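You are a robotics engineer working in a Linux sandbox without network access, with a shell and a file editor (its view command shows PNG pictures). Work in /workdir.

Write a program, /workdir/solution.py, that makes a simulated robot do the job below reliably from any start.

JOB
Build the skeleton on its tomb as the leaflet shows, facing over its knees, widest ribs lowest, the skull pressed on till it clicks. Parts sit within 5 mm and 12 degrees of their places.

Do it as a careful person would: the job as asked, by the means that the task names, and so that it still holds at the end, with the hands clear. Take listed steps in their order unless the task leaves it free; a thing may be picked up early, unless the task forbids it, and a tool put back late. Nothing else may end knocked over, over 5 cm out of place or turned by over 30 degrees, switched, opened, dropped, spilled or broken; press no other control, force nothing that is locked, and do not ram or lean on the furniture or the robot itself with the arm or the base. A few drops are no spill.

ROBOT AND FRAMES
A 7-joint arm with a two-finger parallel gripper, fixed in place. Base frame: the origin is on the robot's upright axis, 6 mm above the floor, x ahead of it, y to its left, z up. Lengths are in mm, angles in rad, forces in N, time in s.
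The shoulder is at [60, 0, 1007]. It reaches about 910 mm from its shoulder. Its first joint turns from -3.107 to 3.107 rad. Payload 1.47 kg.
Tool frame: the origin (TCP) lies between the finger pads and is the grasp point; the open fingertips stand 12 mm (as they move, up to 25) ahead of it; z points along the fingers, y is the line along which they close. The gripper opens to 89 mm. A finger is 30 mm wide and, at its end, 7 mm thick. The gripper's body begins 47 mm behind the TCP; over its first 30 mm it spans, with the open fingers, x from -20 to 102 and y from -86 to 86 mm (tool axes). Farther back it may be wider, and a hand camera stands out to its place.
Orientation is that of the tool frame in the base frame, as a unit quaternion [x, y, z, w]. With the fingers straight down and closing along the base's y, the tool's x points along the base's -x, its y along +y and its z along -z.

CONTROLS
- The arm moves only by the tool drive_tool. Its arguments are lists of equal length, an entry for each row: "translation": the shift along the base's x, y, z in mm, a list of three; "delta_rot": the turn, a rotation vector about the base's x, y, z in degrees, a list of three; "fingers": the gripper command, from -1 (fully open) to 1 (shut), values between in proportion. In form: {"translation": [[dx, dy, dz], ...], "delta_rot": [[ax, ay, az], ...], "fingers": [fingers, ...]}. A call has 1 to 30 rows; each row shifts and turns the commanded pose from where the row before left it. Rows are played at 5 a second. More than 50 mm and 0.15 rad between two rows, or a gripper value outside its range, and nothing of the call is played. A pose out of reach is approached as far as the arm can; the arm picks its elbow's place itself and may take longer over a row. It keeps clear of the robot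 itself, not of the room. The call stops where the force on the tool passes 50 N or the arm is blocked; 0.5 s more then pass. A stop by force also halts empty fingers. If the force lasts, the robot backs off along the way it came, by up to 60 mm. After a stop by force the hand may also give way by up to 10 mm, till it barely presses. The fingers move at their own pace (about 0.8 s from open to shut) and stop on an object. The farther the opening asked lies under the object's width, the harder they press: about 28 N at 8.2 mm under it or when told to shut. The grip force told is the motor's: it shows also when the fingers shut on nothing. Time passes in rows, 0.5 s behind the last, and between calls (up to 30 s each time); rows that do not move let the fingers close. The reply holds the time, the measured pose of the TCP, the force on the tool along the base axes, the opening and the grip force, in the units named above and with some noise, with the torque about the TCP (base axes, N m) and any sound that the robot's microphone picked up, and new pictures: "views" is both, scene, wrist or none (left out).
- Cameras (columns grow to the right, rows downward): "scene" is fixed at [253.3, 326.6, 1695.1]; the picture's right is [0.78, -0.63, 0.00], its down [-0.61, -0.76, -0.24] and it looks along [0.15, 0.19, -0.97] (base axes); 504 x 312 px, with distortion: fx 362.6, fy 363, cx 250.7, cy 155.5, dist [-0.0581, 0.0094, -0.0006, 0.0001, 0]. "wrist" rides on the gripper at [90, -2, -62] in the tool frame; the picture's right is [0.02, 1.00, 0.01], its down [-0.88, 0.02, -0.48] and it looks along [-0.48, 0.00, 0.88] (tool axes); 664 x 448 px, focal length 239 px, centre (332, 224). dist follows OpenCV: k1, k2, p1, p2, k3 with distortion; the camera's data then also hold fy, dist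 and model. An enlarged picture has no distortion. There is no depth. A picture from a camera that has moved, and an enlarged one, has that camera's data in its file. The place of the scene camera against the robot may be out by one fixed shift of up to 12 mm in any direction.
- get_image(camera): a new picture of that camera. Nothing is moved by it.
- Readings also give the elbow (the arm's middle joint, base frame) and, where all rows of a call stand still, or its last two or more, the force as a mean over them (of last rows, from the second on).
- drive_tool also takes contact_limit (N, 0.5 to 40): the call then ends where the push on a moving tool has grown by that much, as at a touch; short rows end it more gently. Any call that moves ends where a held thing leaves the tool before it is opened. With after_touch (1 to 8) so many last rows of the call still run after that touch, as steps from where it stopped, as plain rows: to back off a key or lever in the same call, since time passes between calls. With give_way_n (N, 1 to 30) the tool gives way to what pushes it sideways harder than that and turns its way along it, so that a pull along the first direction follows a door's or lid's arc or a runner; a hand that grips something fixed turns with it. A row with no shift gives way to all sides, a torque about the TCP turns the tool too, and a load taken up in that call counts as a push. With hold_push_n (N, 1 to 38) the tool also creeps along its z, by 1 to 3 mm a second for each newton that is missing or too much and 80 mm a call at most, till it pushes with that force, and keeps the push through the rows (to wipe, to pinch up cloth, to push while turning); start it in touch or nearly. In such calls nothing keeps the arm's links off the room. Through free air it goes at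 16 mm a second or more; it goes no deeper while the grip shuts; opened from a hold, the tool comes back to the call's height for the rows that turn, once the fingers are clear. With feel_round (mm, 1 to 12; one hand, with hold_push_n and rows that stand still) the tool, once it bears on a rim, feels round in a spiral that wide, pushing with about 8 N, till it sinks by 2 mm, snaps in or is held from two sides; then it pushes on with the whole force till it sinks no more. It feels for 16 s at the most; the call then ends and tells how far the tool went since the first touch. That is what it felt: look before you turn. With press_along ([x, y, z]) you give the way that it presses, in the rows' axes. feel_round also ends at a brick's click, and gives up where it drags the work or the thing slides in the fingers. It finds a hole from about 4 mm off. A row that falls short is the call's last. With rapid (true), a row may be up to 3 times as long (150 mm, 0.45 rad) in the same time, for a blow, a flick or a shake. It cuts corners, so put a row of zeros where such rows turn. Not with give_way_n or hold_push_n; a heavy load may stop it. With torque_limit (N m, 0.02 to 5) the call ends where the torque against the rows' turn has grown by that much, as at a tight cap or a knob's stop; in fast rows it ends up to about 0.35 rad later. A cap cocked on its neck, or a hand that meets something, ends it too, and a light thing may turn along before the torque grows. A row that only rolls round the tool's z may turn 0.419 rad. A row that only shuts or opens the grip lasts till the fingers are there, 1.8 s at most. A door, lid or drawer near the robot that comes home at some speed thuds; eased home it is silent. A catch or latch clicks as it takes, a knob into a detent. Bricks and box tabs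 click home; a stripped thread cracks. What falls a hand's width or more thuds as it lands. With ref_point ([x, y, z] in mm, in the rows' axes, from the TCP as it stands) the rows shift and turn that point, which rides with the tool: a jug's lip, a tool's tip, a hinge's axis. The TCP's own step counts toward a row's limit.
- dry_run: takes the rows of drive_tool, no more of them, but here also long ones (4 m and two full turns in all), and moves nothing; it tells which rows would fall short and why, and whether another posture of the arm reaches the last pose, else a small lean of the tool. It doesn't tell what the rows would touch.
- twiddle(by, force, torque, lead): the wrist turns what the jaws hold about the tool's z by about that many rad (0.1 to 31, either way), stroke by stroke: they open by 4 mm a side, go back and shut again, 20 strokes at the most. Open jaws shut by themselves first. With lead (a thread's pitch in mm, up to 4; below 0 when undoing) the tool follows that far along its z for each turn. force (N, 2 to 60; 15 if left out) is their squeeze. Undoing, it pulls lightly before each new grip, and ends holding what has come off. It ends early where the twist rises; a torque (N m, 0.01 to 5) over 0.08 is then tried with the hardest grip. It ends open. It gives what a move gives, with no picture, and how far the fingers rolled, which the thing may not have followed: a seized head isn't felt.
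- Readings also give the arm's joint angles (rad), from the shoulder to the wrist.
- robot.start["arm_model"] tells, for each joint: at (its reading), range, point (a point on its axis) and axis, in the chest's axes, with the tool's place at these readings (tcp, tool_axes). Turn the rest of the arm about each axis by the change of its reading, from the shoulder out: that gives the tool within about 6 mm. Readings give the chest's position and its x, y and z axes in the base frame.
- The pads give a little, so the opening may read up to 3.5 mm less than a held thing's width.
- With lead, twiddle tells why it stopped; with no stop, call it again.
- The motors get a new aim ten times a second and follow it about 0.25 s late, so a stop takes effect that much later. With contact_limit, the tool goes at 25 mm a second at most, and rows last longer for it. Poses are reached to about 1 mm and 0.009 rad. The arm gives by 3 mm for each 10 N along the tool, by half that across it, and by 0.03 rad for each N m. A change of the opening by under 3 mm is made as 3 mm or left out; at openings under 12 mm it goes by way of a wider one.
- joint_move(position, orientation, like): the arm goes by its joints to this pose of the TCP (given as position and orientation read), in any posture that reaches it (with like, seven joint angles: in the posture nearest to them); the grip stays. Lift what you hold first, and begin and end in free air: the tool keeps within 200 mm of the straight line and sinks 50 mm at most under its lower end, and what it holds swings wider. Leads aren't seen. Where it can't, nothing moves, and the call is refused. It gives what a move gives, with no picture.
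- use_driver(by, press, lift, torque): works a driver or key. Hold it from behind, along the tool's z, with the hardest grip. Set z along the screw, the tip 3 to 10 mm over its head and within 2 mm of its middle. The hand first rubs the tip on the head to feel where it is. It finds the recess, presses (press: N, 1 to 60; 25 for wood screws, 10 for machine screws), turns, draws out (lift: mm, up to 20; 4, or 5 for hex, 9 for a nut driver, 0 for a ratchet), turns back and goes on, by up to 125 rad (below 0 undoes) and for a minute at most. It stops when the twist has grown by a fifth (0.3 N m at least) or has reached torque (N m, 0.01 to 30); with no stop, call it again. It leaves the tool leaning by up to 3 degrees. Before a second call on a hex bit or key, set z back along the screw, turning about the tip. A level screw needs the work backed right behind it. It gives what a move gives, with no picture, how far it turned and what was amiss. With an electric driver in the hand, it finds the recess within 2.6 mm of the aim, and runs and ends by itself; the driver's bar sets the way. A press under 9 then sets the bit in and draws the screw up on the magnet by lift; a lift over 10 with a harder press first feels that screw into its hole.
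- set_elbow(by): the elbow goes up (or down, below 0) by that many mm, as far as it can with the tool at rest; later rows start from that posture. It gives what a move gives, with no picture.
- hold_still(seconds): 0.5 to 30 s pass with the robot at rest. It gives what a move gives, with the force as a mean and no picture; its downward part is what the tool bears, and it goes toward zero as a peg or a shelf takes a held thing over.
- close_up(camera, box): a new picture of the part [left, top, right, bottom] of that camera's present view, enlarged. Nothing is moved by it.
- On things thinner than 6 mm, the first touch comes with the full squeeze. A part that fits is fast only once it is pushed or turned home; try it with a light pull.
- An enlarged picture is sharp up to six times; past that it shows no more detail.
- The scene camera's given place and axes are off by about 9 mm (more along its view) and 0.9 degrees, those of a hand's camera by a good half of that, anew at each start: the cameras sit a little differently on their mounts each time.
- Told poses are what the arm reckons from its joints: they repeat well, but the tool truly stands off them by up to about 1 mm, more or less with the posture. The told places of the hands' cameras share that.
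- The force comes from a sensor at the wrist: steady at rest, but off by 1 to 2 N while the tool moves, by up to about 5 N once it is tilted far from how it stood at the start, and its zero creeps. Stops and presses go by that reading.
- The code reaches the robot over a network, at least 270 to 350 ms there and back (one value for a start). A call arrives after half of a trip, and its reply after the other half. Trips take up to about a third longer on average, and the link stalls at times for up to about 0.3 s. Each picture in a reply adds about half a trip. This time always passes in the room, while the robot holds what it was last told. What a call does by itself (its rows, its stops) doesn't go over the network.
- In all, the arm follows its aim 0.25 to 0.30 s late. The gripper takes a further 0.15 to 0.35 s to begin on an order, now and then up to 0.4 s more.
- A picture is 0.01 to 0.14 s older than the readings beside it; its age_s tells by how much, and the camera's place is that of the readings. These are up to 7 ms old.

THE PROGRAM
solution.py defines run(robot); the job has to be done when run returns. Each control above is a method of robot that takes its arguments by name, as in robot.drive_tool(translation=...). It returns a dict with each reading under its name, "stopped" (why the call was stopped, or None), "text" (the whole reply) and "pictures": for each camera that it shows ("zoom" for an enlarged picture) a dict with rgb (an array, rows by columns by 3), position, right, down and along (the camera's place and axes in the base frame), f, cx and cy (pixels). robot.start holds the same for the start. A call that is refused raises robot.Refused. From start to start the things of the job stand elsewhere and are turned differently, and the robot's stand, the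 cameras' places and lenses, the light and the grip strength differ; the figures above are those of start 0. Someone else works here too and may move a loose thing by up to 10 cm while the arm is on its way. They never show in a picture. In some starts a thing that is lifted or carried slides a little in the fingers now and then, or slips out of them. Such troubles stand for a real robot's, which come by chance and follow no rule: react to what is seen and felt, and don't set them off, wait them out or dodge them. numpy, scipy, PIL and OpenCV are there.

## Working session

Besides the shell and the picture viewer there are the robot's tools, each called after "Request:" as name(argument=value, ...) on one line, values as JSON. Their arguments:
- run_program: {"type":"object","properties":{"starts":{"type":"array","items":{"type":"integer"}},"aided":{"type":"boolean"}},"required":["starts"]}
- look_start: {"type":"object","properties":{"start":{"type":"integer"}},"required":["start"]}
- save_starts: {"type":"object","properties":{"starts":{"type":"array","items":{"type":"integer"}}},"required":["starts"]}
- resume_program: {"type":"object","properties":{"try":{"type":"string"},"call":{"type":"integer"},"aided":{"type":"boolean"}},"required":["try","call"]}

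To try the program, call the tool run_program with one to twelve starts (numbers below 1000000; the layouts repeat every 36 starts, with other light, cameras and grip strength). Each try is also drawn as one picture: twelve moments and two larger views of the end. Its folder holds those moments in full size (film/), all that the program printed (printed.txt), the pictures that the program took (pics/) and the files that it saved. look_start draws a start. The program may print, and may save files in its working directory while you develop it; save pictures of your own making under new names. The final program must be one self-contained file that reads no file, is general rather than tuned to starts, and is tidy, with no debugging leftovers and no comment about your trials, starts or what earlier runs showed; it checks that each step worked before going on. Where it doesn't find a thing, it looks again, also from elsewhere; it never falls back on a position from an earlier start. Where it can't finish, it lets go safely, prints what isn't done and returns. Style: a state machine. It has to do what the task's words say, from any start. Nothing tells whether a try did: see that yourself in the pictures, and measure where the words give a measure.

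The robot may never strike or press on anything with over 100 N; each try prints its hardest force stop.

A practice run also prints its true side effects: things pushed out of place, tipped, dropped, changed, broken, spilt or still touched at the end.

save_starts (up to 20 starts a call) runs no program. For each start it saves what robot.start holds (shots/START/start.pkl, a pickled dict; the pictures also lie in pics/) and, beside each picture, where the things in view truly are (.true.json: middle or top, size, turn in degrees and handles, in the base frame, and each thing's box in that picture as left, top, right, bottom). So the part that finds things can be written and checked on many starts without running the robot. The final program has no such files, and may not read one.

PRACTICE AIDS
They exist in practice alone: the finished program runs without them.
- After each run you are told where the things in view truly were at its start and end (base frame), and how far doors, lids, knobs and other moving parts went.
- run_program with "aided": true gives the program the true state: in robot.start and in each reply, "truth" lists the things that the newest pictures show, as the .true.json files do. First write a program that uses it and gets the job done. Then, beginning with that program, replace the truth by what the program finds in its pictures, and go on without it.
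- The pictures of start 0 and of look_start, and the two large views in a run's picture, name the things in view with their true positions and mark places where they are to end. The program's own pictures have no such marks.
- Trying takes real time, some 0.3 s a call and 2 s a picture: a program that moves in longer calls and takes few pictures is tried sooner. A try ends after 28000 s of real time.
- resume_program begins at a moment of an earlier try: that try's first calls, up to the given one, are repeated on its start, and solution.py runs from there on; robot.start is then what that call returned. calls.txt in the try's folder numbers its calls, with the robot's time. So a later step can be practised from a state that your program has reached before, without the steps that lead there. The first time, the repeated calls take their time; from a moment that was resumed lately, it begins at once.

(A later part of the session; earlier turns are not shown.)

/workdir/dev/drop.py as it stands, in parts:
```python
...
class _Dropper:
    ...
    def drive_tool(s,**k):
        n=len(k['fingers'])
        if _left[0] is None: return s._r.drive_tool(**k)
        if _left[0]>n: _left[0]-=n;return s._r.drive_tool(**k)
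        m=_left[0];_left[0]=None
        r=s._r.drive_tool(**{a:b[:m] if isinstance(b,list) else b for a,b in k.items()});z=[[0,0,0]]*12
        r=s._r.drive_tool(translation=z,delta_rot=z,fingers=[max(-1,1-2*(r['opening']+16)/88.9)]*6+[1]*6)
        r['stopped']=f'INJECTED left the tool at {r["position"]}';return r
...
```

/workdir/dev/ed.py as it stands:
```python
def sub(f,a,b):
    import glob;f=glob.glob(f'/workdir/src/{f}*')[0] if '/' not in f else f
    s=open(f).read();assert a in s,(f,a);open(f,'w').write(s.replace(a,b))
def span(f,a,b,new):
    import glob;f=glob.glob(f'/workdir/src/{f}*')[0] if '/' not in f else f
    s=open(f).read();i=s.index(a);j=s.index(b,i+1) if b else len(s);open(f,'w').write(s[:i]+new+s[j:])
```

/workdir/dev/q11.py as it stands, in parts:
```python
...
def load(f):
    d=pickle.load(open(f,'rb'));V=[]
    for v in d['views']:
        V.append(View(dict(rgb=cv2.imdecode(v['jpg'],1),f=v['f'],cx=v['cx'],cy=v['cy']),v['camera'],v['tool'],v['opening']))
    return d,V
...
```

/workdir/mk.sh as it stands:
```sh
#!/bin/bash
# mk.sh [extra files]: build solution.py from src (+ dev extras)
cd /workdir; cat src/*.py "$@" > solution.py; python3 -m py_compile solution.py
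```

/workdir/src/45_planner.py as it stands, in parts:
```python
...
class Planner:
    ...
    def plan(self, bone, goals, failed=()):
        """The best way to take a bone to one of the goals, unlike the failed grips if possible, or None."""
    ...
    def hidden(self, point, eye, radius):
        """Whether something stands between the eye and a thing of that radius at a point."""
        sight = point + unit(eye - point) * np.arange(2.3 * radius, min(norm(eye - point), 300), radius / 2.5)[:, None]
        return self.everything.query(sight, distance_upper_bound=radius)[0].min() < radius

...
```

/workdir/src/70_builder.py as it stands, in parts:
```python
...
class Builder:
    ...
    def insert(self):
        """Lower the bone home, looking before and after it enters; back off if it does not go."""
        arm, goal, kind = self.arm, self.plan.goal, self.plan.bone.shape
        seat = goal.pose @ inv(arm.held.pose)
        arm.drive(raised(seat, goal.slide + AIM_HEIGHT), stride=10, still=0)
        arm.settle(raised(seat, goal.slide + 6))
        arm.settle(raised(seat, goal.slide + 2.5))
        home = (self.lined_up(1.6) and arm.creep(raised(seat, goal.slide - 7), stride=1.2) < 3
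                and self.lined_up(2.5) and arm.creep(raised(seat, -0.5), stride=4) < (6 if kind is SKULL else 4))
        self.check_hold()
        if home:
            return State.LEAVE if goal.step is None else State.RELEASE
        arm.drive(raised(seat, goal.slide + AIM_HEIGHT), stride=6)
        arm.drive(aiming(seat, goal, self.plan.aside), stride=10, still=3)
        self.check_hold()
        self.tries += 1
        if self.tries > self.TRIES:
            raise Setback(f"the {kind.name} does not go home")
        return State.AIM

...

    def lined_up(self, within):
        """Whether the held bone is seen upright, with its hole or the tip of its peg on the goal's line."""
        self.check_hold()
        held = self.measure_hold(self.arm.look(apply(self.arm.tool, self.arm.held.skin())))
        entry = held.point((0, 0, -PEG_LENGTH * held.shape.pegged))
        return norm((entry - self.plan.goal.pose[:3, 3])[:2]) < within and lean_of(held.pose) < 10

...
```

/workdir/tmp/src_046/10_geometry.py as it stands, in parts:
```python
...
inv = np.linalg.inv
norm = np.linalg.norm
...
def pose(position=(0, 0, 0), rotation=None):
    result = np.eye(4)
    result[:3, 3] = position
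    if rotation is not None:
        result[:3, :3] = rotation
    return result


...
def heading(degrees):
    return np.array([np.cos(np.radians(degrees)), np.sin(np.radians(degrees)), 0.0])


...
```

```bash
cd /workdir && for r in 049_start61 049_start64 048_start26; do grep -v 'fit#' runs/$r/log.txt | grep -B4 'did not close' | cut -c1-80; awk '/did not close/{f=1} f&&/spot/{print; exit}' runs/$r/log.txt; done; grep -n -i 'close_up' runs/047_start25/calls.txt | wc -l; ls runs/047_start25/pics | grep -c png; ls runs/047_start25/pics | tail -3; cat src/00_about.py
```

```text
     travel [508. 485. 974.] -> [287. 351. 829.] lean 0 (0.0,) want [1.   0.06 0
[939s c469] GRIP step 9
   drive True err [ 0.3 -0.5 -0.2] F [ 0.4 -0.1  0.5] op 51.3
   drive True err [ 0.3 -0.4 -0. ] F [ 0.3 -0.2  0.5] op 0.0
  !! Setback('the fingers did not close on the skull')
   spot [357.5 314.9 737. ] skull 0.79 [356.6 319.9 737.7] yaw 1 lean 0
     travel [453. 231. 926.] -> [545. 253. 818.] lean 5 (0.0,) want [ 0.48  0.4 
[363s c181] GRIP step 3
   drive True err [ 0.2 -0.9 -0.1] F [ 0.1  0.  -0.2] op 30.3
   drive True err [ 0.2 -0.9 -0.2] F [ 0.1  0.1 -0.2] op 0.0
  !! Setback('the fingers did not close on the vertebra')
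   spot [609.4 297.1 735.2] vertebra 0.89 [611.6 294.8 735.1] yaw 18 lean 0
   KEY c217 stops so far : 1, the hardest at 153 N
   drive True err [ 0.8 -0.7 -0.2] F [-0.1  0.6  0.4] op 32.5
   KEY c218 stops so far : 1, the hardest at 153 N
   drive True err [ 0.9 -0.8 -0.1] F [-0.1  0.5  0.5] op 0.0
  !! Setback('the fingers did not close on the vertebra')
   spot [587.6 395.2 742.7] vertebra 0.60 [588.7 394.5 742.2] yaw 5 lean 0
150
184
838_zoom.png
843_zoom.json
843_zoom.png
"""Builds the skeleton kit on its tomb.

The hand camera finds the tomb, the limb holder and the bones by fitting their shapes to the edges
in its pictures. For each step of the leaflet a grip and a clear way are planned; the bone is seen
again under the hand, in the fingers and in its place. After a setback the table is looked over anew.
The state machine, Builder, is at the end of the file.
"""
```

```bash
cd /workdir && ls runs/047_start25/pics | grep png | sed 's/_zoom.png/z/; s/_wrist.png/w/; s/_scene.png/s/' | tail -n 90 | tr '\n' ' '; for r in 048_start25 049_start61; do awk '/plan arm/{n++} n==1' runs/$r/log.txt | awk '/fitted/{k++; if(k>1 && $4<=m) next; if($4>m)m=$4} !/fitted/{k=0;m=0} {print}' | grep -v travel | cut -c1-100 | sed -n 6,24p; done
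```

```text
429z 431z 435z 449w 453w 457w 461w 466w 470w 474w 478w 482z 486z 490z 496z 500z 504z 509z 513z 522z 523z 527z 529z 533z 537z 547z 548z 552z 554z 558z 576z 590z 591z 595z 599z 600z 605z 609z 610z 614z 618z 619z 623z 627z 628z 632z 636z 637z 641z 665w 669w 673w 677w 682w 686w 690w 694w 698z 702z 706z 711z 715z 719z 724z 730z 734z 738z 742z 747z 751z 764z 765z 769z 771z 775z 779z 791z 792z 796z 798z 802z 806z 818z 819z 823z 826z 830z 834z 838z 843z    drive True err [-0.1  0.1  0.8] F [0.3 0.  0.7] op 9.6
[1197s c594] CARRY step 10
[1209s c599] AIM step 10
   fit#248 fitted arm 0.99 d [-0.2 -0.1  0.4] r [-0.   0.   0.1] 
   fit#250 measure_box tomb 0.96 d [-0.6  0.7  0. ] r [ 0.  0. -0.] 
[1209s c601] INSERT step 10
   fit#251 fitted arm 0.84 d [-0. -0. -0.] r [-0.  -0.   0.1] 
   drive True err [-0.7 -0.1 -0.3] F [ 0.6 -0.5  0.7] op 9.6
   fit#253 fitted arm 0.83 d [-0. -0.  0.] r [-0.1  0.   0. ] 
   fit#254 fitted arm 0.85 d [-0. -0.  0.] r [-0.1 -0.   0. ] 
   drive True err [-0.6 -0.3  0.5] F [ 0.  -0.6  0.5] op 9.6
[1220s c608] RELEASE step 10
   drive True err [-0.6 -0.2  0.6] F [-0.  -0.6  0.5] op 18.4
   fit#255 release arm 0.73 d [ 1.6  0.9 -1.3] r [-1.1  0.6  0.3] 
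[1225s c611] CHOOSE step 10
   drive True err [ 0.8 -0.7  0.7] F [0.5 0.1 1. ] op 9.6
[1199s c588] CARRY step 10
   TIGHT route [np.float64(14.1), 22.5, np.float64(3.1)] True
   drive True err [ 0.7 -0.7  0.3] F [ 0.2 -0.5  0.9] op 9.6
[1217s c595] AIM step 10
   fit#113 fitted arm 0.96 d [ 0.3 -0.8 -0.6] r [-0.2 -0.   0.1] 
   fit#114 fitted arm 0.98 d [ 0.4 -0.8 -0.6] r [-0.2 -0.   0.1] 
   fit#115 measure_box tomb 0.93 d [ 0.2 -0.   0. ] r [ 0.   0.  -0.2] 
[1217s c597] INSERT step 10
   fit#116 fitted arm 0.96 d [ 0.1 -0.  -0.1] r [ 0. -0.  0.] 
   drive True err [-0.1  0.4  0.4] F [ 0.1 -0.6  0.8] op 9.6
   fit#118 fitted arm 0.84 d [-0. -0.  0.] r [-0.  0.  0.] 
   fit#119 fitted arm 0.85 d [-0.  -0.   0.1] r [-0. -0.  0.] 
   drive True err [0.  0.4 0. ] F [-0.1 -0.4  1.1] op 9.6
[1229s c604] RELEASE step 10
   drive True err [0.  0.4 0.2] F [-0.1 -0.6  1.2] op 18.3
   fit#120 release arm 0.72 d [ 1.9  1.  -1.8] r [-0.2 -2.3  0.3] 
[1234s c607] CHOOSE step 10
```

```bash
cd /workdir/runs/047_start25/pics && python3 -c "
import cv2,numpy as np
def r(n):
    im=cv2.resize(cv2.imread(f'{n}_zoom.png'),(442,298));cv2.putText(im,str(n),(5,20),0,.7,(0,0,255),2);return im
N=[576,590,591,595,605,614,623,632,641]
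cv2.imwrite('/workdir/tmp/v1.png',np.vstack([np.hstack([r(n) for n in N[i:i+3]]) for i in (0,3,6)]))"
```

```text
(no output)
```

View /workdir/tmp/v1.png

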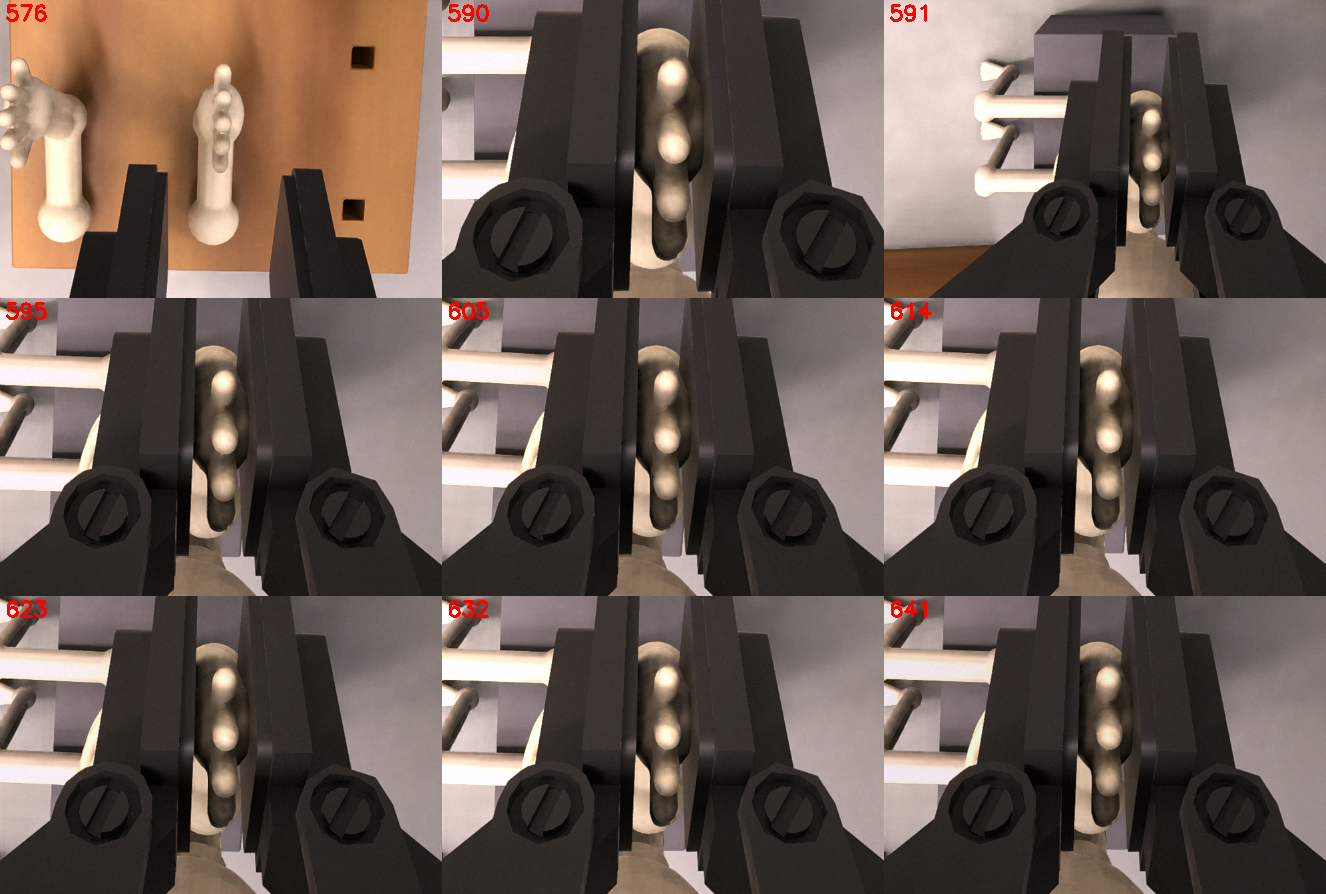

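```bash
cd /workdir && awk '{printf "%s:%s%s ", $1,$2,substr($4,1,1)}' runs/047_start25/calls.txt | tr ' ' '\n' | sed -n 540,600p | tr '\n' ' '; echo; python3 - <<'E'
import json,numpy as np
for n in (590,595,599,605,609,614,618,623,627,632,636,641):
    j=json.load(open(f'runs/047_start25/pics/{n}_zoom.json'));print(n,np.round(j['position'],1),np.round(j['along'],3),np.round(j['right'],3))
E
```

```text
540:1098.5d 541:1100.6d 542:1102.4d 543:1102.7c 544:1103.2c 545:1104.6d 546:1106.1d 547:1107.6d 548:1108.0c 549:1111.0d 550:1113.2d 551:1114.9d 552:1115.2c 553:1115.8c 554:1117.1d 555:1118.6d 556:1120.1d 557:1120.4c 558:1123.5d 559:1125.6d 560:1127.3d 561:1127.7c 562:1128.2c 563:1129.6d 564:1131.2d 565:1132.7d 566:1133.0c 567:1136.1d 568:1138.2d 569:1139.9d 570:1140.3c 571:1140.9c 572:1142.2d 573:1143.7d 574:1145.2d 575:1145.6c 576:1148.7d 577:1150.8d 578:1152.5d 579:1152.8c 580:1153.4c 581:1154.8d 582:1156.2d 583:1157.8d 584:1158.1c 585:1161.2d 586:1163.3d 587:1165.0d 588:1166.7d 589:1168.4d 590:1170.3d 591:1172.2d 592:1174.1d 593:1176.0d 594:1180.2d 595:1181.9d 596:1183.7d 597:1185.0j 598:1186.5d 599:1187.7j 600:1189.4d 
590 [ 614.3  531.6 1076.4] [-0.041 -0.1   -0.994] [ 0.368 -0.926  0.078]
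595 [ 613.5  533.1 1066.7] [-0.036 -0.102 -0.994] [ 0.404 -0.912  0.078]
599 [ 614.3  532.2 1075.4] [-0.039 -0.094 -0.995] [ 0.403 -0.912  0.07 ]
605 [ 613.1  532.8 1065.5] [-0.038 -0.095 -0.995] [ 0.419 -0.905  0.071]
609 [ 614.5  532.4 1074.8] [-0.04  -0.094 -0.995] [ 0.411 -0.909  0.069]
614 [ 613.5  533.5 1065.1] [-0.041 -0.102 -0.994] [ 0.411 -0.908  0.077]
618 [ 611.5  532.9 1075.1] [-0.031 -0.095 -0.995] [ 0.418 -0.905  0.073]
623 [ 614.   533.2 1064.8] [-0.044 -0.101 -0.994] [ 0.412 -0.908  0.074]
627 [ 613.1  534.4 1074.9] [-0.043 -0.101 -0.994] [ 0.42  -0.905  0.074]
632 [ 614.6  532.  1064.6] [-0.045 -0.099 -0.994] [ 0.4   -0.913  0.073]
636 [ 615.8  533.5 1074.9] [-0.052 -0.098 -0.994] [ 0.408 -0.91   0.068]
641 [ 614.5  532.1 1065.5] [-0.045 -0.099 -0.994] [ 0.4   -0.914  0.073]
```

```bash
cd /workdir && cat > solution.py <<'E'
import numpy as np
def show(r,t=''):
    print(t,r['position'],r['force'],r['opening'],r['stopped'])
def truth(robot):
    for c in('wrist','scene'):
        for t in robot.get_image(camera=c).get('truth',[]):
            if t['name'] in('skeleton arm','shoulder bone') and t['centre'][2]>880: print('  ',{k:v for k,v in t.items() if k in('name','centre','size','yaw')})
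def run(robot):
    mv=lambda d:robot.drive_tool(translation=[list(map(float,d)),[0,0,0],[0,0,0]],delta_rot=[[0,0,0]]*3,fingers=[1]*3)
    show(mv([0,0,0]));truth(robot)
    for i in range(8): show(mv([0,0,-1.2]),i)
    truth(robot)
    r=robot.get_image(camera='scene')['pictures']['scene'];d=np.array([545,499,905])-r['position'];u=r['cx']+r['f']*(d@r['right'])/(d@r['along']);v=r['cy']+r['f']*(d@r['down'])/(d@r['along'])
    robot.close_up(camera='scene',box=[u-42,v-26,u+42,v+26])
    for i in range(3): show(mv([0,0,-1.2]),i)
E
```

```text
(no output)
```

Request:
resume_program(try="047_start25", call=548, aided=true)

```text
start 25: the program ran to its end; ended at 1129 s after 18 calls; force stops 0; side effects: bones arm is still touched; picture: runs/050_start25/film.png
truly, at the start (base frame, mm): stone tomb middle [505.0, 499.0, 826.0], turned -159.0 degrees; pelvis middle [535.0, 262.0, 746.0], turned 84.0 degrees; vertebra middle [433.0, 408.0, 742.0], turned 162.0 degrees; vertebra middle [224.0, 425.0, 742.0], turned -108.0 degrees; wide rib ring middle [333.0, 459.0, 743.0], turned -117.0 degrees; middle rib ring middle [425.0, 320.0, 743.0], turned -119.0 degrees; narrow rib ring middle [496.0, 383.0, 743.0], turned 37.0 degrees; shoulder bone middle [647.0, 419.0, 743.0], turned -57.0 degrees; skeleton leg middle [220.0, 547.0, 781.0], turned -69.0 degrees; skeleton arm middle [300.0, 557.0, 833.0], turned -69.0 degrees; skeleton leg middle [238.0, 502.0, 781.0], turned -69.0 degrees; skeleton arm middle [341.0, 573.0, 833.0], turned -69.0 degrees; skull middle [288.0, 352.0, 760.0], turned 4.0 degrees
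truly, at the end (base frame, mm): stone tomb middle [505.0, 499.0, 826.0], turned -159.0 degrees; pelvis middle [510.0, 485.0, 817.0], turned 20.0 degrees; vertebra middle [511.0, 485.0, 843.0], turned -69.0 degrees; vertebra middle [510.0, 486.0, 832.0], turned 20.0 degrees; wide rib ring middle [505.0, 499.0, 856.0], turned -159.0 degrees; middle rib ring middle [506.0, 497.0, 870.0], turned -159.0 degrees; narrow rib ring middle [506.0, 496.0, 884.0], turned -161.0 degrees; shoulder bone middle [510.0, 485.0, 898.0], turned 21.0 degrees; skeleton leg middle [508.0, 550.0, 781.0], turned -159.0 degrees; skeleton arm middle [561.0, 504.0, 941.0], turned 23.0 degrees; skeleton leg middle [469.0, 536.0, 781.0], turned -159.0 degrees; skeleton arm middle [341.0, 573.0, 833.0], turned -68.0 degrees; skull middle [509.0, 488.0, 929.0], turned -161.0 degrees; skeleton leaflet middle [680.0, 628.0, 868.0], turned -56.0 degrees; limb holder middle [301.0, 552.0, 772.0], turned -68.0 degrees; lantern roof middle [400.0, 824.0, 766.0], turned -58.0 degrees
 [573.2, 509.6, 964.9] [0.6, -0.3, 0.3] 9.6 None
   {'name': 'shoulder bone', 'centre': [510.0, 486.0, 898.0], 'size': [85.0, 18.0, 13.0], 'yaw': 20.0}
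   {'name': 'skeleton arm', 'centre': [561.0, 504.0, 946.0], 'size': [56.0, 15.0, 81.0], 'yaw': 23.0}
   {'name': 'shoulder bone', 'centre': [510.0, 486.0, 898.0], 'size': [85.0, 18.0, 13.0], 'yaw': 20.0}
   {'name': 'skeleton arm', 'centre': [561.0, 504.0, 946.0], 'size': [56.0, 15.0, 81.0], 'yaw': 23.0}
0 [573.4, 509.6, 963.8] [0.7, -0.2, 0.3] 9.6 None
1 [573.5, 509.6, 962.7] [1.0, -0.2, 0.8] 9.6 None
2 [573.5, 509.6, 962.2] [1.2, -0.2, 1.9] 9.6 None
3 [573.5, 509.6, 961.2] [1.3, 0.0, 3.2] 9.6 None
4 [573.5, 509.6, 960.9] [1.1, -0.4, 3.6] 9.6 None
5 [573.6, 509.7, 960.7] [1.1, -0.8, 4.8] 9.6 None
6 [573.5, 510.0, 960.5] [1.0, -0.8, 5.9] 9.6 None
7 [573.5, 509.8, 960.4] [1.2, 0.5, 6.5] 9.6 None
   {'name': 'shoulder bone', 'centre': [510.0, 485.0, 898.0], 'size': [85.0, 18.0, 13.0], 'yaw': 21.0}
   {'name': 'skeleton arm', 'centre': [561.0, 504.0, 941.0], 'size': [56.0, 15.0, 81.0], 'yaw': 23.0}
   {'name': 'shoulder bone', 'centre': [510.0, 485.0, 898.0], 'size': [85.0, 18.0, 13.0], 'yaw': 21.0}
   {'name': 'skeleton arm', 'centre': [561.0, 504.0, 941.0], 'size': [56.0, 15.0, 81.0], 'yaw': 23.0}
0 [573.7, 510.0, 960.1] [0.3, -0.9, 7.5] 9.6 None
1 [573.7, 510.0, 960.0] [0.8, -0.4, 8.9] 9.6 None
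2 [573.9, 509.7, 959.8] [0.9, -0.8, 9.5] 9.6 None
```

```bash
cd /workdir/dev && python3 - <<'E'
from ed import *
sub('70','''        """Lower the bone home, looking before and after it enters; back off if it does not go."""
        arm, goal, kind = self.arm, self.plan.goal, self.plan.bone.shape
        seat = goal.pose @ inv(arm.held.pose)
''','''        """Lower the bone home, looking before and after it enters; back off if it does not go.
        Later tries go round the spot, which may have been hidden."""
        arm, goal, kind = self.arm, self.plan.goal, self.plan.bone.shape
        spot = goal.pose @ pose(1.2 * heading(90 * self.tries) * (self.tries > 1))
        seat = spot @ inv(arm.held.pose)
''')
sub('70','self.lined_up(1.6)','self.lined_up(spot, 1.6)')
sub('70','self.lined_up(2.5)','self.lined_up(spot, 2.5)')
sub('70','''    def lined_up(self, within):
        """Whether the held bone is seen upright, with its hole or the tip of its peg on the goal's line."""''','''    def lined_up(self, spot, within):
        """Whether the held bone is seen upright, with its hole or the tip of its peg straight over a pose."""''')
sub('70','norm((entry - self.plan.goal.pose[:3, 3])[:2])','norm((entry - spot[:3, 3])[:2])')
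E
cd ..; awk 'length>120' src/*.py; ./mk.sh dev/dbg.py
```

```text
(no output)
```

Request:
run_program(starts=[97,98,105,107,110,112,114,118,126,128,129,130])

```text
start 97: the program ran to its end; ended at 1043 s after 505 calls; force stops 0; side effects: none; picture: runs/051_start97/film.png
truly, at the start (base frame, mm): stone tomb middle [505.0, 499.0, 826.0], turned -159.0 degrees; pelvis middle [535.0, 262.0, 746.0], turned 84.0 degrees; vertebra middle [433.0, 408.0, 742.0], turned 162.0 degrees; vertebra middle [224.0, 425.0, 742.0], turned -108.0 degrees; wide rib ring middle [333.0, 459.0, 743.0], turned -117.0 degrees; middle rib ring middle [425.0, 320.0, 743.0], turned -119.0 degrees; narrow rib ring middle [496.0, 383.0, 743.0], turned 37.0 degrees; shoulder bone middle [647.0, 419.0, 743.0], turned -57.0 degrees; skeleton leg middle [220.0, 547.0, 781.0], turned -69.0 degrees; skeleton arm middle [300.0, 557.0, 833.0], turned -69.0 degrees; skeleton leg middle [238.0, 502.0, 781.0], turned -69.0 degrees; skeleton arm middle [341.0, 573.0, 833.0], turned -69.0 degrees; skull middle [288.0, 352.0, 760.0], turned 4.0 degrees; limb holder middle [301.0, 553.0, 772.0], turned -69.0 degrees
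truly, at the end (base frame, mm): stone tomb middle [505.0, 499.0, 826.0], turned -159.0 degrees; pelvis middle [511.0, 486.0, 817.0], turned -160.0 degrees; vertebra middle [510.0, 486.0, 843.0], turned -69.0 degrees; vertebra middle [510.0, 485.0, 832.0], turned 111.0 degrees; wide rib ring middle [505.0, 498.0, 856.0], turned -159.0 degrees; middle rib ring middle [506.0, 497.0, 870.0], turned -159.0 degrees; narrow rib ring middle [506.0, 496.0, 884.0], turned -160.0 degrees; shoulder bone middle [510.0, 485.0, 898.0], turned 21.0 degrees; skeleton leg middle [509.0, 551.0, 781.0], turned -159.0 degrees; skeleton arm middle [563.0, 506.0, 930.0], turned 21.0 degrees; skeleton leg middle [469.0, 536.0, 781.0], turned -159.0 degrees; skeleton arm middle [457.0, 466.0, 930.0], turned -159.0 degrees; skull middle [509.0, 488.0, 929.0], turned -161.0 degrees; skeleton leaflet middle [680.0, 628.0, 868.0], turned -56.0 degrees
All bones are on the tomb and the skull has clicked.

start 98: the program ran to its end; ended at 940 s after 431 calls; force stops 0; side effects: none; picture: runs/051_start98/film.png
truly, at the start (base frame, mm): stone tomb middle [372.0, 284.0, 839.0], turned 30.0 degrees; pelvis middle [191.0, 319.0, 755.0], turned 79.0 degrees; vertebra middle [553.0, 349.0, 750.0], turned 92.0 degrees; vertebra middle [325.0, 138.0, 750.0], turned -165.0 degrees; wide rib ring middle [484.0, 238.0, 751.0], turned -169.0 degrees; middle rib ring middle [476.0, 444.0, 751.0], turned -48.0 degrees; narrow rib ring middle [614.0, 354.0, 751.0], turned 41.0 degrees; shoulder bone middle [374.0, 158.0, 751.0], turned 154.0 degrees; skeleton leg middle [291.0, 428.0, 791.0], turned -37.0 degrees; skeleton arm middle [357.0, 481.0, 846.0], turned -37.0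 degrees; skeleton leg middle [331.0, 397.0, 792.0], turned -37.0 degrees; skeleton arm middle [386.0, 518.0, 846.0], turned -37.0 degrees; skull middle [152.0, 493.0, 768.0], turned -100.0 degrees; limb holder middle [360.0, 478.0, 781.0], turned -37.0 degrees
truly, at the end (base frame, mm): stone tomb middle [372.0, 284.0, 839.0], turned 30.0 degrees; pelvis middle [365.0, 297.0, 829.0], turned 30.0 degrees; vertebra middle [365.0, 297.0, 846.0], turned 120.0 degrees; vertebra middle [365.0, 297.0, 857.0], turned 25.0 degrees; wide rib ring middle [372.0, 284.0, 870.0], turned 30.0 degrees; middle rib ring middle [371.0, 285.0, 885.0], turned 30.0 degrees; narrow rib ring middle [370.0, 286.0, 900.0], turned 30.0 degrees; shoulder bone middle [364.0, 297.0, 915.0], turned 30.0 degrees; skeleton leg middle [416.0, 251.0, 792.0], turned 30.0 degrees; skeleton arm middle [312.0, 267.0, 949.0], turned -150.0 degrees; skeleton leg middle [377.0, 229.0, 792.0], turned 30.0 degrees; skeleton arm middle [416.0, 326.0, 949.0], turned 30.0 degrees; skull middle [366.0, 294.0, 948.0], turned 31.0 degrees
All bones are on the tomb and the skull has clicked.

start 105: the program ran to its end; ended at 943 s after 449 calls; force stops 0; side effects: none; picture: runs/051_start105/film.png
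truly, at the start (base frame, mm): stone tomb middle [470.0, 407.0, 839.0], turned 149.0 degrees; pelvis middle [453.0, 277.0, 759.0], turned 30.0 degrees; vertebra middle [273.0, 534.0, 755.0], turned -23.0 degrees; vertebra middle [510.0, 177.0, 755.0], turned -123.0 degrees; wide rib ring middle [509.0, 528.0, 756.0], turned -84.0 degrees; middle rib ring middle [584.0, 332.0, 756.0], turned -103.0 degrees; narrow rib ring middle [620.0, 267.0, 756.0], turned 136.0 degrees; shoulder bone middle [713.0, 369.0, 756.0], turned 78.0 degrees; skeleton leg middle [354.0, 565.0, 794.0], turned -29.0 degrees; skeleton arm middle [410.0, 623.0, 845.0], turned -29.0 degrees; skeleton leg middle [396.0, 542.0, 794.0], turned -29.0 degrees; skeleton arm middle [431.0, 661.0, 845.0], turned -29.0 degrees; skull middle [585.0, 472.0, 772.0], turned -54.0 degrees
truly, at the end (base frame, mm): stone tomb middle [470.0, 407.0, 839.0], turned 149.0 degrees; pelvis middle [463.0, 395.0, 830.0], turned 149.0 degrees; vertebra middle [463.0, 395.0, 856.0], turned 61.0 degrees; vertebra middle [463.0, 395.0, 845.0], turned -28.0 degrees; wide rib ring middle [470.0, 407.0, 868.0], turned 149.0 degrees; middle rib ring middle [470.0, 406.0, 882.0], turned 150.0 degrees; narrow rib ring middle [469.0, 405.0, 896.0], turned 149.0 degrees; shoulder bone middle [464.0, 395.0, 910.0], turned 149.0 degrees; skeleton leg middle [513.0, 437.0, 794.0], turned 149.0 degrees; skeleton arm middle [415.0, 423.0, 942.0], turned 149.0 degrees; skeleton leg middle [476.0, 458.0, 794.0], turned 149.0 degrees; skeleton arm middle [512.0, 367.0, 942.0], turned -31.0 degrees; skull middle [465.0, 397.0, 941.0], turned 149.0 degrees; limb holder middle [412.0, 622.0, 784.0], turned -29.0 degrees
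All bones are on the tomb and the skull has clicked.

start 107: the program ran to its end; ended at 839 s after 432 calls; force stops 0; side effects: none; picture: runs/051_start107/film.png
truly, at the start (base frame, mm): stone tomb middle [424.0, 418.0, 835.0], turned -64.0 degrees; pelvis middle [201.0, 391.0, 757.0], turned 29.0 degrees; vertebra middle [509.0, 352.0, 753.0], turned 92.0 degrees; vertebra middle [283.0, 333.0, 753.0], turned 21.0 degrees; wide rib ring middle [386.0, 187.0, 754.0], turned 126.0 degrees; middle rib ring middle [435.0, 289.0, 754.0], turned -79.0 degrees; narrow rib ring middle [109.0, 551.0, 754.0], turned 33.0 degrees; shoulder bone middle [572.0, 314.0, 754.0], turned 34.0 degrees; skeleton leg middle [252.0, 494.0, 791.0], turned -26.0 degrees; skeleton arm middle [303.0, 554.0, 842.0], turned -26.0 degrees; skeleton leg middle [294.0, 473.0, 791.0], turned -26.0 degrees; skeleton arm middle [322.0, 593.0, 842.0], turned -26.0 degrees; skull middle [349.0, 281.0, 770.0], turned 51.0 degrees; limb holder middle [306.0, 552.0, 782.0], turned -26.0 degrees; battery candle middle [112.0, 722.0, 782.0], turned 153.0 degrees
truly, at the end (base frame, mm): stone tomb middle [424.0, 418.0, 835.0], turned -64.0 degrees; pelvis middle [436.0, 424.0, 826.0], turned -64.0 degrees; vertebra middle [437.0, 424.0, 841.0], turned 117.0 degrees; vertebra middle [436.0, 424.0, 852.0], turned -64.0 degrees; wide rib ring middle [424.0, 417.0, 864.0], turned -64.0 degrees; middle rib ring middle [425.0, 419.0, 878.0], turned -64.0 degrees; narrow rib ring middle [427.0, 419.0, 892.0], turned -64.0 degrees; shoulder bone middle [437.0, 424.0, 906.0], turned -64.0 degrees; skeleton leg middle [391.0, 379.0, 791.0], turned -64.0 degrees;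 skeleton arm middle [412.0, 474.0, 938.0], turned 116.0 degrees; skeleton leg middle [373.0, 416.0, 791.0], turned -64.0 degrees; skeleton arm middle [460.0, 374.0, 937.0], turned -64.0 degrees; skull middle [434.0, 423.0, 936.0], turned -64.0 degrees; skeleton leaflet middle [538.0, 651.0, 886.0], turned -36.0 degrees; limb holder middle [307.0, 552.0, 782.0], turned -26.0 degrees
All bones are on the tomb and the skull has clicked.

start 110: the program ran to its end; ended at 2187 s after 1176 calls; force stops 0; side effects: none; picture: runs/051_start110/film.png
truly, at the start (base frame, mm): stone tomb middle [643.0, 305.0, 822.0], turned 115.0 degrees; pelvis middle [322.0, 293.0, 740.0], turned -85.0 degrees; vertebra middle [378.0, 208.0, 736.0], turned -139.0 degrees; vertebra middle [484.0, 290.0, 736.0], turned 13.0 degrees; wide rib ring middle [481.0, 104.0, 737.0], turned -108.0 degrees; middle rib ring middle [553.0, 173.0, 737.0], turned 52.0 degrees; narrow rib ring middle [423.0, 180.0, 737.0], turned 141.0 degrees; shoulder bone middle [706.0, 233.0, 737.0], turned -156.0 degrees; skeleton leg middle [307.0, 410.0, 776.0], turned -31.0 degrees; skeleton arm middle [365.0, 468.0, 829.0], turned -31.0 degrees; skeleton leg middle [349.0, 385.0, 776.0], turned -31.0 degrees; skeleton arm middle [388.0, 507.0, 829.0], turned -31.0 degrees; skull middle [411.0, 334.0, 754.0], turned -155.0 degrees; limb holder middle [368.0, 466.0, 766.0], turned -31.0 degrees; pumpkin knob middle [337.0, 606.0, 745.0], turned 147.0 degrees
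truly, at the end (base frame, mm): stone tomb middle [643.0, 305.0, 822.0], turned 115.0 degrees; pelvis middle [630.0, 299.0, 813.0], turned -65.0 degrees; vertebra middle [630.0, 299.0, 829.0], turned 25.0 degrees; vertebra middle [414.0, 247.0, 736.0], turned 12.0 degrees; wide rib ring middle [643.0, 306.0, 841.0], turned 115.0 degrees; middle rib ring middle [642.0, 305.0, 856.0], turned 115.0 degrees; narrow rib ring middle [641.0, 304.0, 870.0], turned 115.0 degrees; shoulder bone middle [706.0, 233.0, 737.0], turned -156.0 degrees; skeleton leg middle [696.0, 306.0, 776.0], turned 115.0 degrees; skeleton arm middle [366.0, 468.0, 829.0], turned -31.0 degrees; skeleton leg middle [678.0, 345.0, 776.0], turned 115.0 degrees; skeleton arm middle [389.0, 507.0, 829.0], turned -31.0 degrees; skull middle [411.0, 334.0, 754.0], turned -155.0 degrees; limb holder middle [369.0, 465.0, 766.0], turned -31.0 degrees; pumpkin knob middle [337.0, 606.0, 745.0], turned 147.0 degrees
GRIP: the fingers did not close on the vertebra
RELEASE: the narrow rib ring is not seen in its place
CHOOSE: no narrow rib ring is found
CHOOSE: no narrow rib ring is found
CHOOSE: no narrow rib ring is found
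CHOOSE: no narrow rib ring is found
Not done: narrow rib ring, shoulder bone, skull, arm, arm, the skull's click

start 112: the program ran to its end; ended at 1052 s after 495 calls; force stops 0; side effects: none; picture: runs/051_start112/film.png
truly, at the start (base frame, mm): stone tomb middle [538.0, 410.0, 825.0], turned -133.0 degrees; pelvis middle [430.0, 385.0, 742.0], turned 145.0 degrees; vertebra middle [668.0, 336.0, 737.0], turned -43.0 degrees; vertebra middle [440.0, 516.0, 737.0], turned -163.0 degrees; wide rib ring middle [384.0, 321.0, 739.0], turned 132.0 degrees; middle rib ring middle [439.0, 216.0, 739.0], turned -120.0 degrees; narrow rib ring middle [274.0, 495.0, 739.0], turned 106.0 degrees; shoulder bone middle [473.0, 295.0, 739.0], turned -49.0 degrees; skeleton leg middle [336.0, 574.0, 778.0], turned -52.0 degrees; skeleton arm middle [413.0, 607.0, 832.0], turned -52.0 degrees; skeleton leg middle [367.0, 534.0, 778.0], turned -52.0 degrees; skeleton arm middle [449.0, 636.0, 832.0], turned -52.0 degrees; skull middle [220.0, 596.0, 756.0], turned 143.0 degrees
truly, at the end (base frame, mm): stone tomb middle [538.0, 410.0, 825.0], turned -133.0 degrees; pelvis middle [549.0, 400.0, 816.0], turned -134.0 degrees; vertebra middle [549.0, 400.0, 843.0], turned -133.0 degrees; vertebra middle [549.0, 400.0, 832.0], turned 49.0 degrees; wide rib ring middle [538.0, 410.0, 856.0], turned -133.0 degrees; middle rib ring middle [539.0, 409.0, 871.0], turned -133.0 degrees; narrow rib ring middle [540.0, 408.0, 885.0], turned -133.0 degrees; shoulder bone middle [549.0, 400.0, 900.0], turned -133.0 degrees; skeleton leg middle [518.0, 460.0, 779.0], turned -133.0 degrees; skeleton arm middle [590.0, 442.0, 933.0], turned 47.0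 degrees; skeleton leg middle [487.0, 428.0, 779.0], turned -133.0 degrees; skeleton arm middle [509.0, 357.0, 933.0], turned -133.0 degrees; skull middle [547.0, 402.0, 932.0], turned -134.0 degrees; skeleton leaflet middle [705.0, 638.0, 872.0], turned -41.0 degrees
APPROACH: the vertebra is no longer as it was
All bones are on the tomb and the skull has clicked.

start 114: the program ran to its end; ended at 905 s after 433 calls; force stops 0; side effects: none; picture: runs/051_start114/film.png
truly, at the start (base frame, mm): stone tomb middle [436.0, 419.0, 842.0], turned -63.0 degrees; pelvis middle [534.0, 498.0, 760.0], turned 60.0 degrees; vertebra middle [361.0, 341.0, 755.0], turned 16.0 degrees; vertebra middle [420.0, 114.0, 755.0], turned 130.0 degrees; wide rib ring middle [496.0, 241.0, 757.0], turned -6.0 degrees; middle rib ring middle [417.0, 185.0, 757.0], turned 160.0 degrees; narrow rib ring middle [397.0, 267.0, 757.0], turned 169.0 degrees; shoulder bone middle [647.0, 311.0, 756.0], turned -8.0 degrees; skeleton leg middle [302.0, 569.0, 796.0], turned -71.0 degrees; skeleton arm middle [384.0, 576.0, 849.0], turned -71.0 degrees; skeleton leg middle [318.0, 522.0, 796.0], turned -71.0 degrees; skeleton arm middle [427.0, 591.0, 849.0], turned -71.0 degrees; skull middle [255.0, 418.0, 773.0], turned -162.0 degrees; limb holder middle [385.0, 572.0, 786.0], turned -71.0 degrees; battery candle middle [223.0, 686.0, 788.0], turned 143.0 degrees; pumpkin knob middle [289.0, 695.0, 765.0], turned 163.0 degrees
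truly, at the end (base frame, mm): stone tomb middle [436.0, 419.0, 842.0], turned -63.0 degrees; pelvis middle [448.0, 426.0, 833.0], turned -62.0 degrees; vertebra middle [449.0, 426.0, 860.0], turned -153.0 degrees; vertebra middle [449.0, 426.0, 849.0], turned 25.0 degrees; wide rib ring middle [436.0, 419.0, 873.0], turned -63.0 degrees; middle rib ring middle [437.0, 420.0, 888.0], turned -63.0 degrees; narrow rib ring middle [438.0, 420.0, 902.0], turned -63.0 degrees; shoulder bone middle [449.0, 425.0, 916.0], turned 117.0 degrees; skeleton leg middle [382.0, 416.0, 796.0], turned -63.0 degrees; skeleton arm middle [423.0, 477.0, 950.0], turned 117.0 degrees; skeleton leg middle [402.0, 378.0, 796.0], turned -63.0 degrees; skeleton arm middle [475.0, 373.0, 950.0], turned -63.0 degrees; skull middle [446.0, 424.0, 948.0], turned -64.0 degrees; limb holder middle [386.0, 571.0, 786.0], turned -70.0 degrees; battery candle middle [223.0, 686.0, 788.0], turned 143.0 degrees; pumpkin knob middle [289.0, 695.0, 765.0], turned 163.0 degrees
All bones are on the tomb and the skull has clicked.

start 118: the program ran to its end; ended at 1082 s after 512 calls; force stops 0; side effects: none; picture: runs/051_start118/film.png
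truly, at the start (base frame, mm): stone tomb middle [367.0, 444.0, 837.0], turned -137.0 degrees; pelvis middle [247.0, 347.0, 751.0], turned 22.0 degrees; vertebra middle [462.0, 414.0, 746.0], turned 123.0 degrees; vertebra middle [135.0, 384.0, 746.0], turned 123.0 degrees; wide rib ring middle [335.0, 255.0, 748.0], turned 81.0 degrees; middle rib ring middle [472.0, 302.0, 748.0], turned 135.0 degrees; narrow rib ring middle [485.0, 469.0, 748.0], turned 43.0 degrees; shoulder bone middle [442.0, 216.0, 747.0], turned -8.0 degrees; skeleton leg middle [245.0, 511.0, 788.0], turned -39.0 degrees; skeleton arm middle [314.0, 562.0, 844.0], turned -39.0 degrees; skeleton leg middle [285.0, 478.0, 788.0], turned -39.0 degrees; skeleton arm middle [344.0, 599.0, 844.0], turned -39.0 degrees; skull middle [94.0, 542.0, 765.0], turned 16.0 degrees
truly, at the end (base frame, mm): stone tomb middle [385.0, 400.0, 837.0], turned -110.0 degrees; pelvis middle [398.0, 395.0, 827.0], turned -110.0 degrees; vertebra middle [399.0, 395.0, 855.0], turned -20.0 degrees; vertebra middle [399.0, 395.0, 843.0], turned 161.0 degrees; wide rib ring middle [384.0, 400.0, 868.0], turned -110.0 degrees; middle rib ring middle [386.0, 400.0, 884.0], turned -110.0 degrees; narrow rib ring middle [387.0, 399.0, 899.0], turned -110.0 degrees; shoulder bone middle [399.0, 395.0, 914.0], turned 70.0 degrees; skeleton leg middle [344.0, 438.0, 788.0], turned -110.0 degrees; skeleton arm middle [419.0, 452.0, 948.0], turned 70.0 degrees; skeleton leg middle [329.0, 396.0, 788.0], turned -110.0 degrees; skeleton arm middle [378.0, 338.0, 948.0], turned -110.0 degrees; skull middle [396.0, 396.0, 947.0], turned -109.0 degrees; skeleton leaflet middle [572.0, 606.0, 873.0], turned -41.0 degrees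; limb holder middle [317.0, 559.0, 778.0], turned -39.0 degrees
All bones are on the tomb and the skull has clicked.

start 126: the program ran to its end; ended at 924 s after 442 calls; force stops 0; side effects: none; picture: runs/051_start126/film.png
truly, at the start (base frame, mm): stone tomb middle [381.0, 376.0, 836.0], turned -72.0 degrees; pelvis middle [402.0, 515.0, 752.0], turned 67.0 degrees; vertebra middle [462.0, 305.0, 747.0], turned -50.0 degrees; vertebra middle [160.0, 445.0, 747.0], turned -139.0 degrees; wide rib ring middle [266.0, 349.0, 749.0], turned -124.0 degrees; middle rib ring middle [600.0, 333.0, 749.0], turned -164.0 degrees; narrow rib ring middle [213.0, 442.0, 749.0], turned -118.0 degrees; shoulder bone middle [397.0, 195.0, 748.0], turned 45.0 degrees; skeleton leg middle [231.0, 536.0, 789.0], turned -36.0 degrees; skeleton arm middle [295.0, 589.0, 843.0], turned -36.0 degrees; skeleton leg middle [272.0, 506.0, 789.0], turned -36.0 degrees; skeleton arm middle [322.0, 627.0, 843.0], turned -36.0 degrees; skull middle [315.0, 284.0, 766.0], turned 49.0 degrees; pumpkin knob middle [188.0, 662.0, 756.0], turned 96.0 degrees; limb holder middle [298.0, 586.0, 778.0], turned -36.0 degrees; battery candle middle [155.0, 757.0, 777.0], turned 134.0 degrees
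truly, at the end (base frame, mm): stone tomb middle [381.0, 376.0, 836.0], turned -72.0 degrees; pelvis middle [394.0, 381.0, 826.0], turned -72.0 degrees; vertebra middle [395.0, 381.0, 854.0], turned -162.0 degrees; vertebra middle [395.0, 380.0, 842.0], turned -74.0 degrees; wide rib ring middle [380.0, 376.0, 867.0], turned -72.0 degrees; middle rib ring middle [382.0, 377.0, 882.0], turned -72.0 degrees; narrow rib ring middle [383.0, 377.0, 897.0], turned -72.0 degrees; shoulder bone middle [395.0, 381.0, 911.0], turned -72.0 degrees; skeleton leg middle [340.0, 340.0, 789.0], turned -72.0 degrees; skeleton arm middle [377.0, 437.0, 945.0], turned 108.0 degrees; skeleton leg middle [326.0, 382.0, 789.0], turned -72.0 degrees; skeleton arm middle [413.0, 325.0, 945.0], turned -72.0 degrees; skull middle [392.0, 380.0, 943.0], turned -73.0 degrees; limb holder middle [299.0, 587.0, 778.0], turned -36.0 degrees; pumpkin knob middle [188.0, 662.0, 756.0], turned 96.0 degrees; battery candle middle [155.0, 757.0, 777.0], turned 134.0 degrees
All bones are on the tomb and the skull has clicked.

start 128: the program ran to its end; ended at 1065 s after 512 calls; force stops 0; side effects: none; picture: runs/051_start128/film.png
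truly, at the start (base frame, mm): stone tomb middle [455.0, 433.0, 828.0], turned -107.0 degrees; pelvis middle [481.0, 146.0, 755.0], turned -111.0 degrees; vertebra middle [331.0, 374.0, 751.0], turned -76.0 degrees; vertebra middle [561.0, 302.0, 751.0], turned 81.0 degrees; wide rib ring middle [680.0, 360.0, 752.0], turned 79.0 degrees; middle rib ring middle [527.0, 507.0, 752.0], turned 106.0 degrees; narrow rib ring middle [288.0, 456.0, 752.0], turned -144.0 degrees; shoulder bone middle [506.0, 245.0, 752.0], turned -179.0 degrees; skeleton leg middle [380.0, 553.0, 787.0], turned -43.0 degrees; skeleton arm middle [442.0, 593.0, 834.0], turned -43.0 degrees; skeleton leg middle [413.0, 523.0, 787.0], turned -43.0 degrees; skeleton arm middle [470.0, 623.0, 834.0], turned -43.0 degrees; skull middle [264.0, 551.0, 767.0], turned -147.0 degrees; limb holder middle [445.0, 590.0, 778.0], turned -43.0 degrees
truly, at the end (base frame, mm): stone tomb middle [455.0, 433.0, 828.0], turned -107.0 degrees; pelvis middle [468.0, 430.0, 820.0], turned 73.0 degrees; vertebra middle [468.0, 430.0, 834.0], turned -107.0 degrees; wide rib ring middle [455.0, 433.0, 856.0], turned -107.0 degrees; middle rib ring middle [456.0, 433.0, 869.0], turned -107.0 degrees; narrow rib ring middle [458.0, 433.0, 882.0], turned -107.0 degrees; shoulder bone middle [468.0, 429.0, 894.0], turned 73.0 degrees; skeleton leg middle [419.0, 465.0, 787.0], turned -107.0 degrees; skeleton arm middle [483.0, 479.0, 924.0], turned 73.0 degrees; skeleton leg middle [408.0, 428.0, 787.0], turned -107.0 degrees; skeleton arm middle [451.0, 380.0, 924.0], turned -107.0 degrees; skull middle [465.0, 430.0, 923.0], turned -108.0 degrees; limb holder middle [444.0, 590.0, 778.0], turned -43.0 degrees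; pumpkin knob middle [298.0, 720.0, 760.0], turned 106.0 degrees; battery candle middle [257.0, 766.0, 781.0], turned 84.0 degrees
GRIP: the fingers did not close on the vertebra
All bones are on the tomb and the skull has clicked.

start 129: the program ran to its end; ended at 993 s after 481 calls; force stops 0; side effects: none; picture: runs/051_start129/film.png
truly, at the start (base frame, mm): stone tomb middle [373.0, 427.0, 830.0], turned -142.0 degrees; pelvis middle [530.0, 317.0, 749.0], turned 57.0 degrees; vertebra middle [327.0, 335.0, 744.0], turned -34.0 degrees; vertebra middle [278.0, 301.0, 744.0], turned 28.0 degrees; wide rib ring middle [420.0, 285.0, 746.0], turned 36.0 degrees; middle rib ring middle [510.0, 205.0, 746.0], turned -14.0 degrees; narrow rib ring middle [589.0, 283.0, 746.0], turned -26.0 degrees; shoulder bone middle [537.0, 373.0, 745.0], turned 33.0 degrees; skeleton leg middle [249.0, 513.0, 784.0], turned -57.0 degrees; skeleton arm middle [327.0, 539.0, 837.0], turned -57.0 degrees; skeleton leg middle [276.0, 472.0, 784.0], turned -57.0 degrees; skeleton arm middle [365.0, 564.0, 837.0], turned -57.0 degrees; skull middle [176.0, 416.0, 762.0], turned -29.0 degrees; limb holder middle [329.0, 535.0, 775.0], turned -57.0 degrees
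truly, at the end (base frame, mm): stone tomb middle [393.0, 394.0, 830.0], turned -142.0 degrees; pelvis middle [402.0, 384.0, 821.0], turned -142.0 degrees; wide rib ring middle [394.0, 395.0, 860.0], turned -142.0 degrees; middle rib ring middle [394.0, 394.0, 875.0], turned -142.0 degrees; narrow rib ring middle [395.0, 393.0, 889.0], turned -142.0 degrees; shoulder bone middle [402.0, 383.0, 903.0], turned 38.0 degrees; skeleton leg middle [381.0, 446.0, 785.0], turned -142.0 degrees; skeleton arm middle [357.0, 348.0, 936.0], turned -142.0 degrees; skeleton leg middle [346.0, 419.0, 785.0], turned -142.0 degrees; skeleton arm middle [447.0, 418.0, 936.0], turned 38.0 degrees; skull middle [400.0, 386.0, 934.0], turned -143.0 degrees; limb holder middle [328.0, 536.0, 775.0], turned -57.0 degrees; battery candle middle [142.0, 694.0, 776.0], turned 106.0 degrees; pumpkin knob middle [251.0, 710.0, 754.0], turned 135.0 degrees; lantern roof middle [278.0, 815.0, 771.0], turned -24.0 degrees; skeleton leaflet middle [612.0, 580.0, 871.0], turned -48.0 degrees
All bones are on the tomb and the skull has clicked.

start 130: the program ran to its end; ended at 1002 s after 511 calls; force stops 0; side effects: none; picture: runs/051_start130/film.png
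truly, at the start (base frame, mm): stone tomb middle [512.0, 320.0, 829.0], turned -45.0 degrees; pelvis middle [615.0, 223.0, 748.0], turned 145.0 degrees; vertebra middle [322.0, 316.0, 743.0], turned 45.0 degrees; vertebra middle [698.0, 253.0, 743.0], turned -73.0 degrees; wide rib ring middle [493.0, 113.0, 744.0], turned 40.0 degrees; middle rib ring middle [308.0, 501.0, 744.0], turned 127.0 degrees; narrow rib ring middle [431.0, 154.0, 744.0], turned -162.0 degrees; shoulder bone middle [529.0, 164.0, 744.0], turned 9.0 degrees; skeleton leg middle [374.0, 464.0, 783.0], turned -60.0 degrees; skeleton arm middle [453.0, 486.0, 835.0], turned -60.0 degrees; skeleton leg middle [399.0, 422.0, 783.0], turned -60.0 degrees; skeleton arm middle [492.0, 509.0, 835.0], turned -60.0 degrees; skull middle [609.0, 362.0, 761.0], turned 11.0 degrees
truly, at the end (base frame, mm): stone tomb middle [512.0, 320.0, 829.0], turned -45.0 degrees; pelvis middle [522.0, 330.0, 819.0], turned 135.0 degrees; vertebra middle [522.0, 330.0, 846.0], turned -45.0 degrees; vertebra middle [522.0, 330.0, 835.0], turned -136.0 degrees; wide rib ring middle [511.0, 320.0, 859.0], turned -45.0 degrees; middle rib ring middle [513.0, 320.0, 873.0], turned -45.0 degrees; narrow rib ring middle [514.0, 321.0, 888.0], turned -45.0 degrees; shoulder bone middle [522.0, 330.0, 902.0], turned -45.0 degrees; skeleton leg middle [462.0, 301.0, 783.0], turned -45.0 degrees; skeleton arm middle [562.0, 289.0, 935.0], turned -45.0 degrees; skeleton leg middle [493.0, 270.0, 783.0], turned -45.0 degrees; skeleton arm middle [482.0, 370.0, 935.0], turned 135.0 degrees; skull middle [520.0, 328.0, 933.0], turned -45.0 degrees; skeleton leaflet middle [734.0, 511.0, 878.0], turned -53.0 degrees
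CARRY: the bone has slipped out
All bones are on the tomb and the skull has clicked.
```

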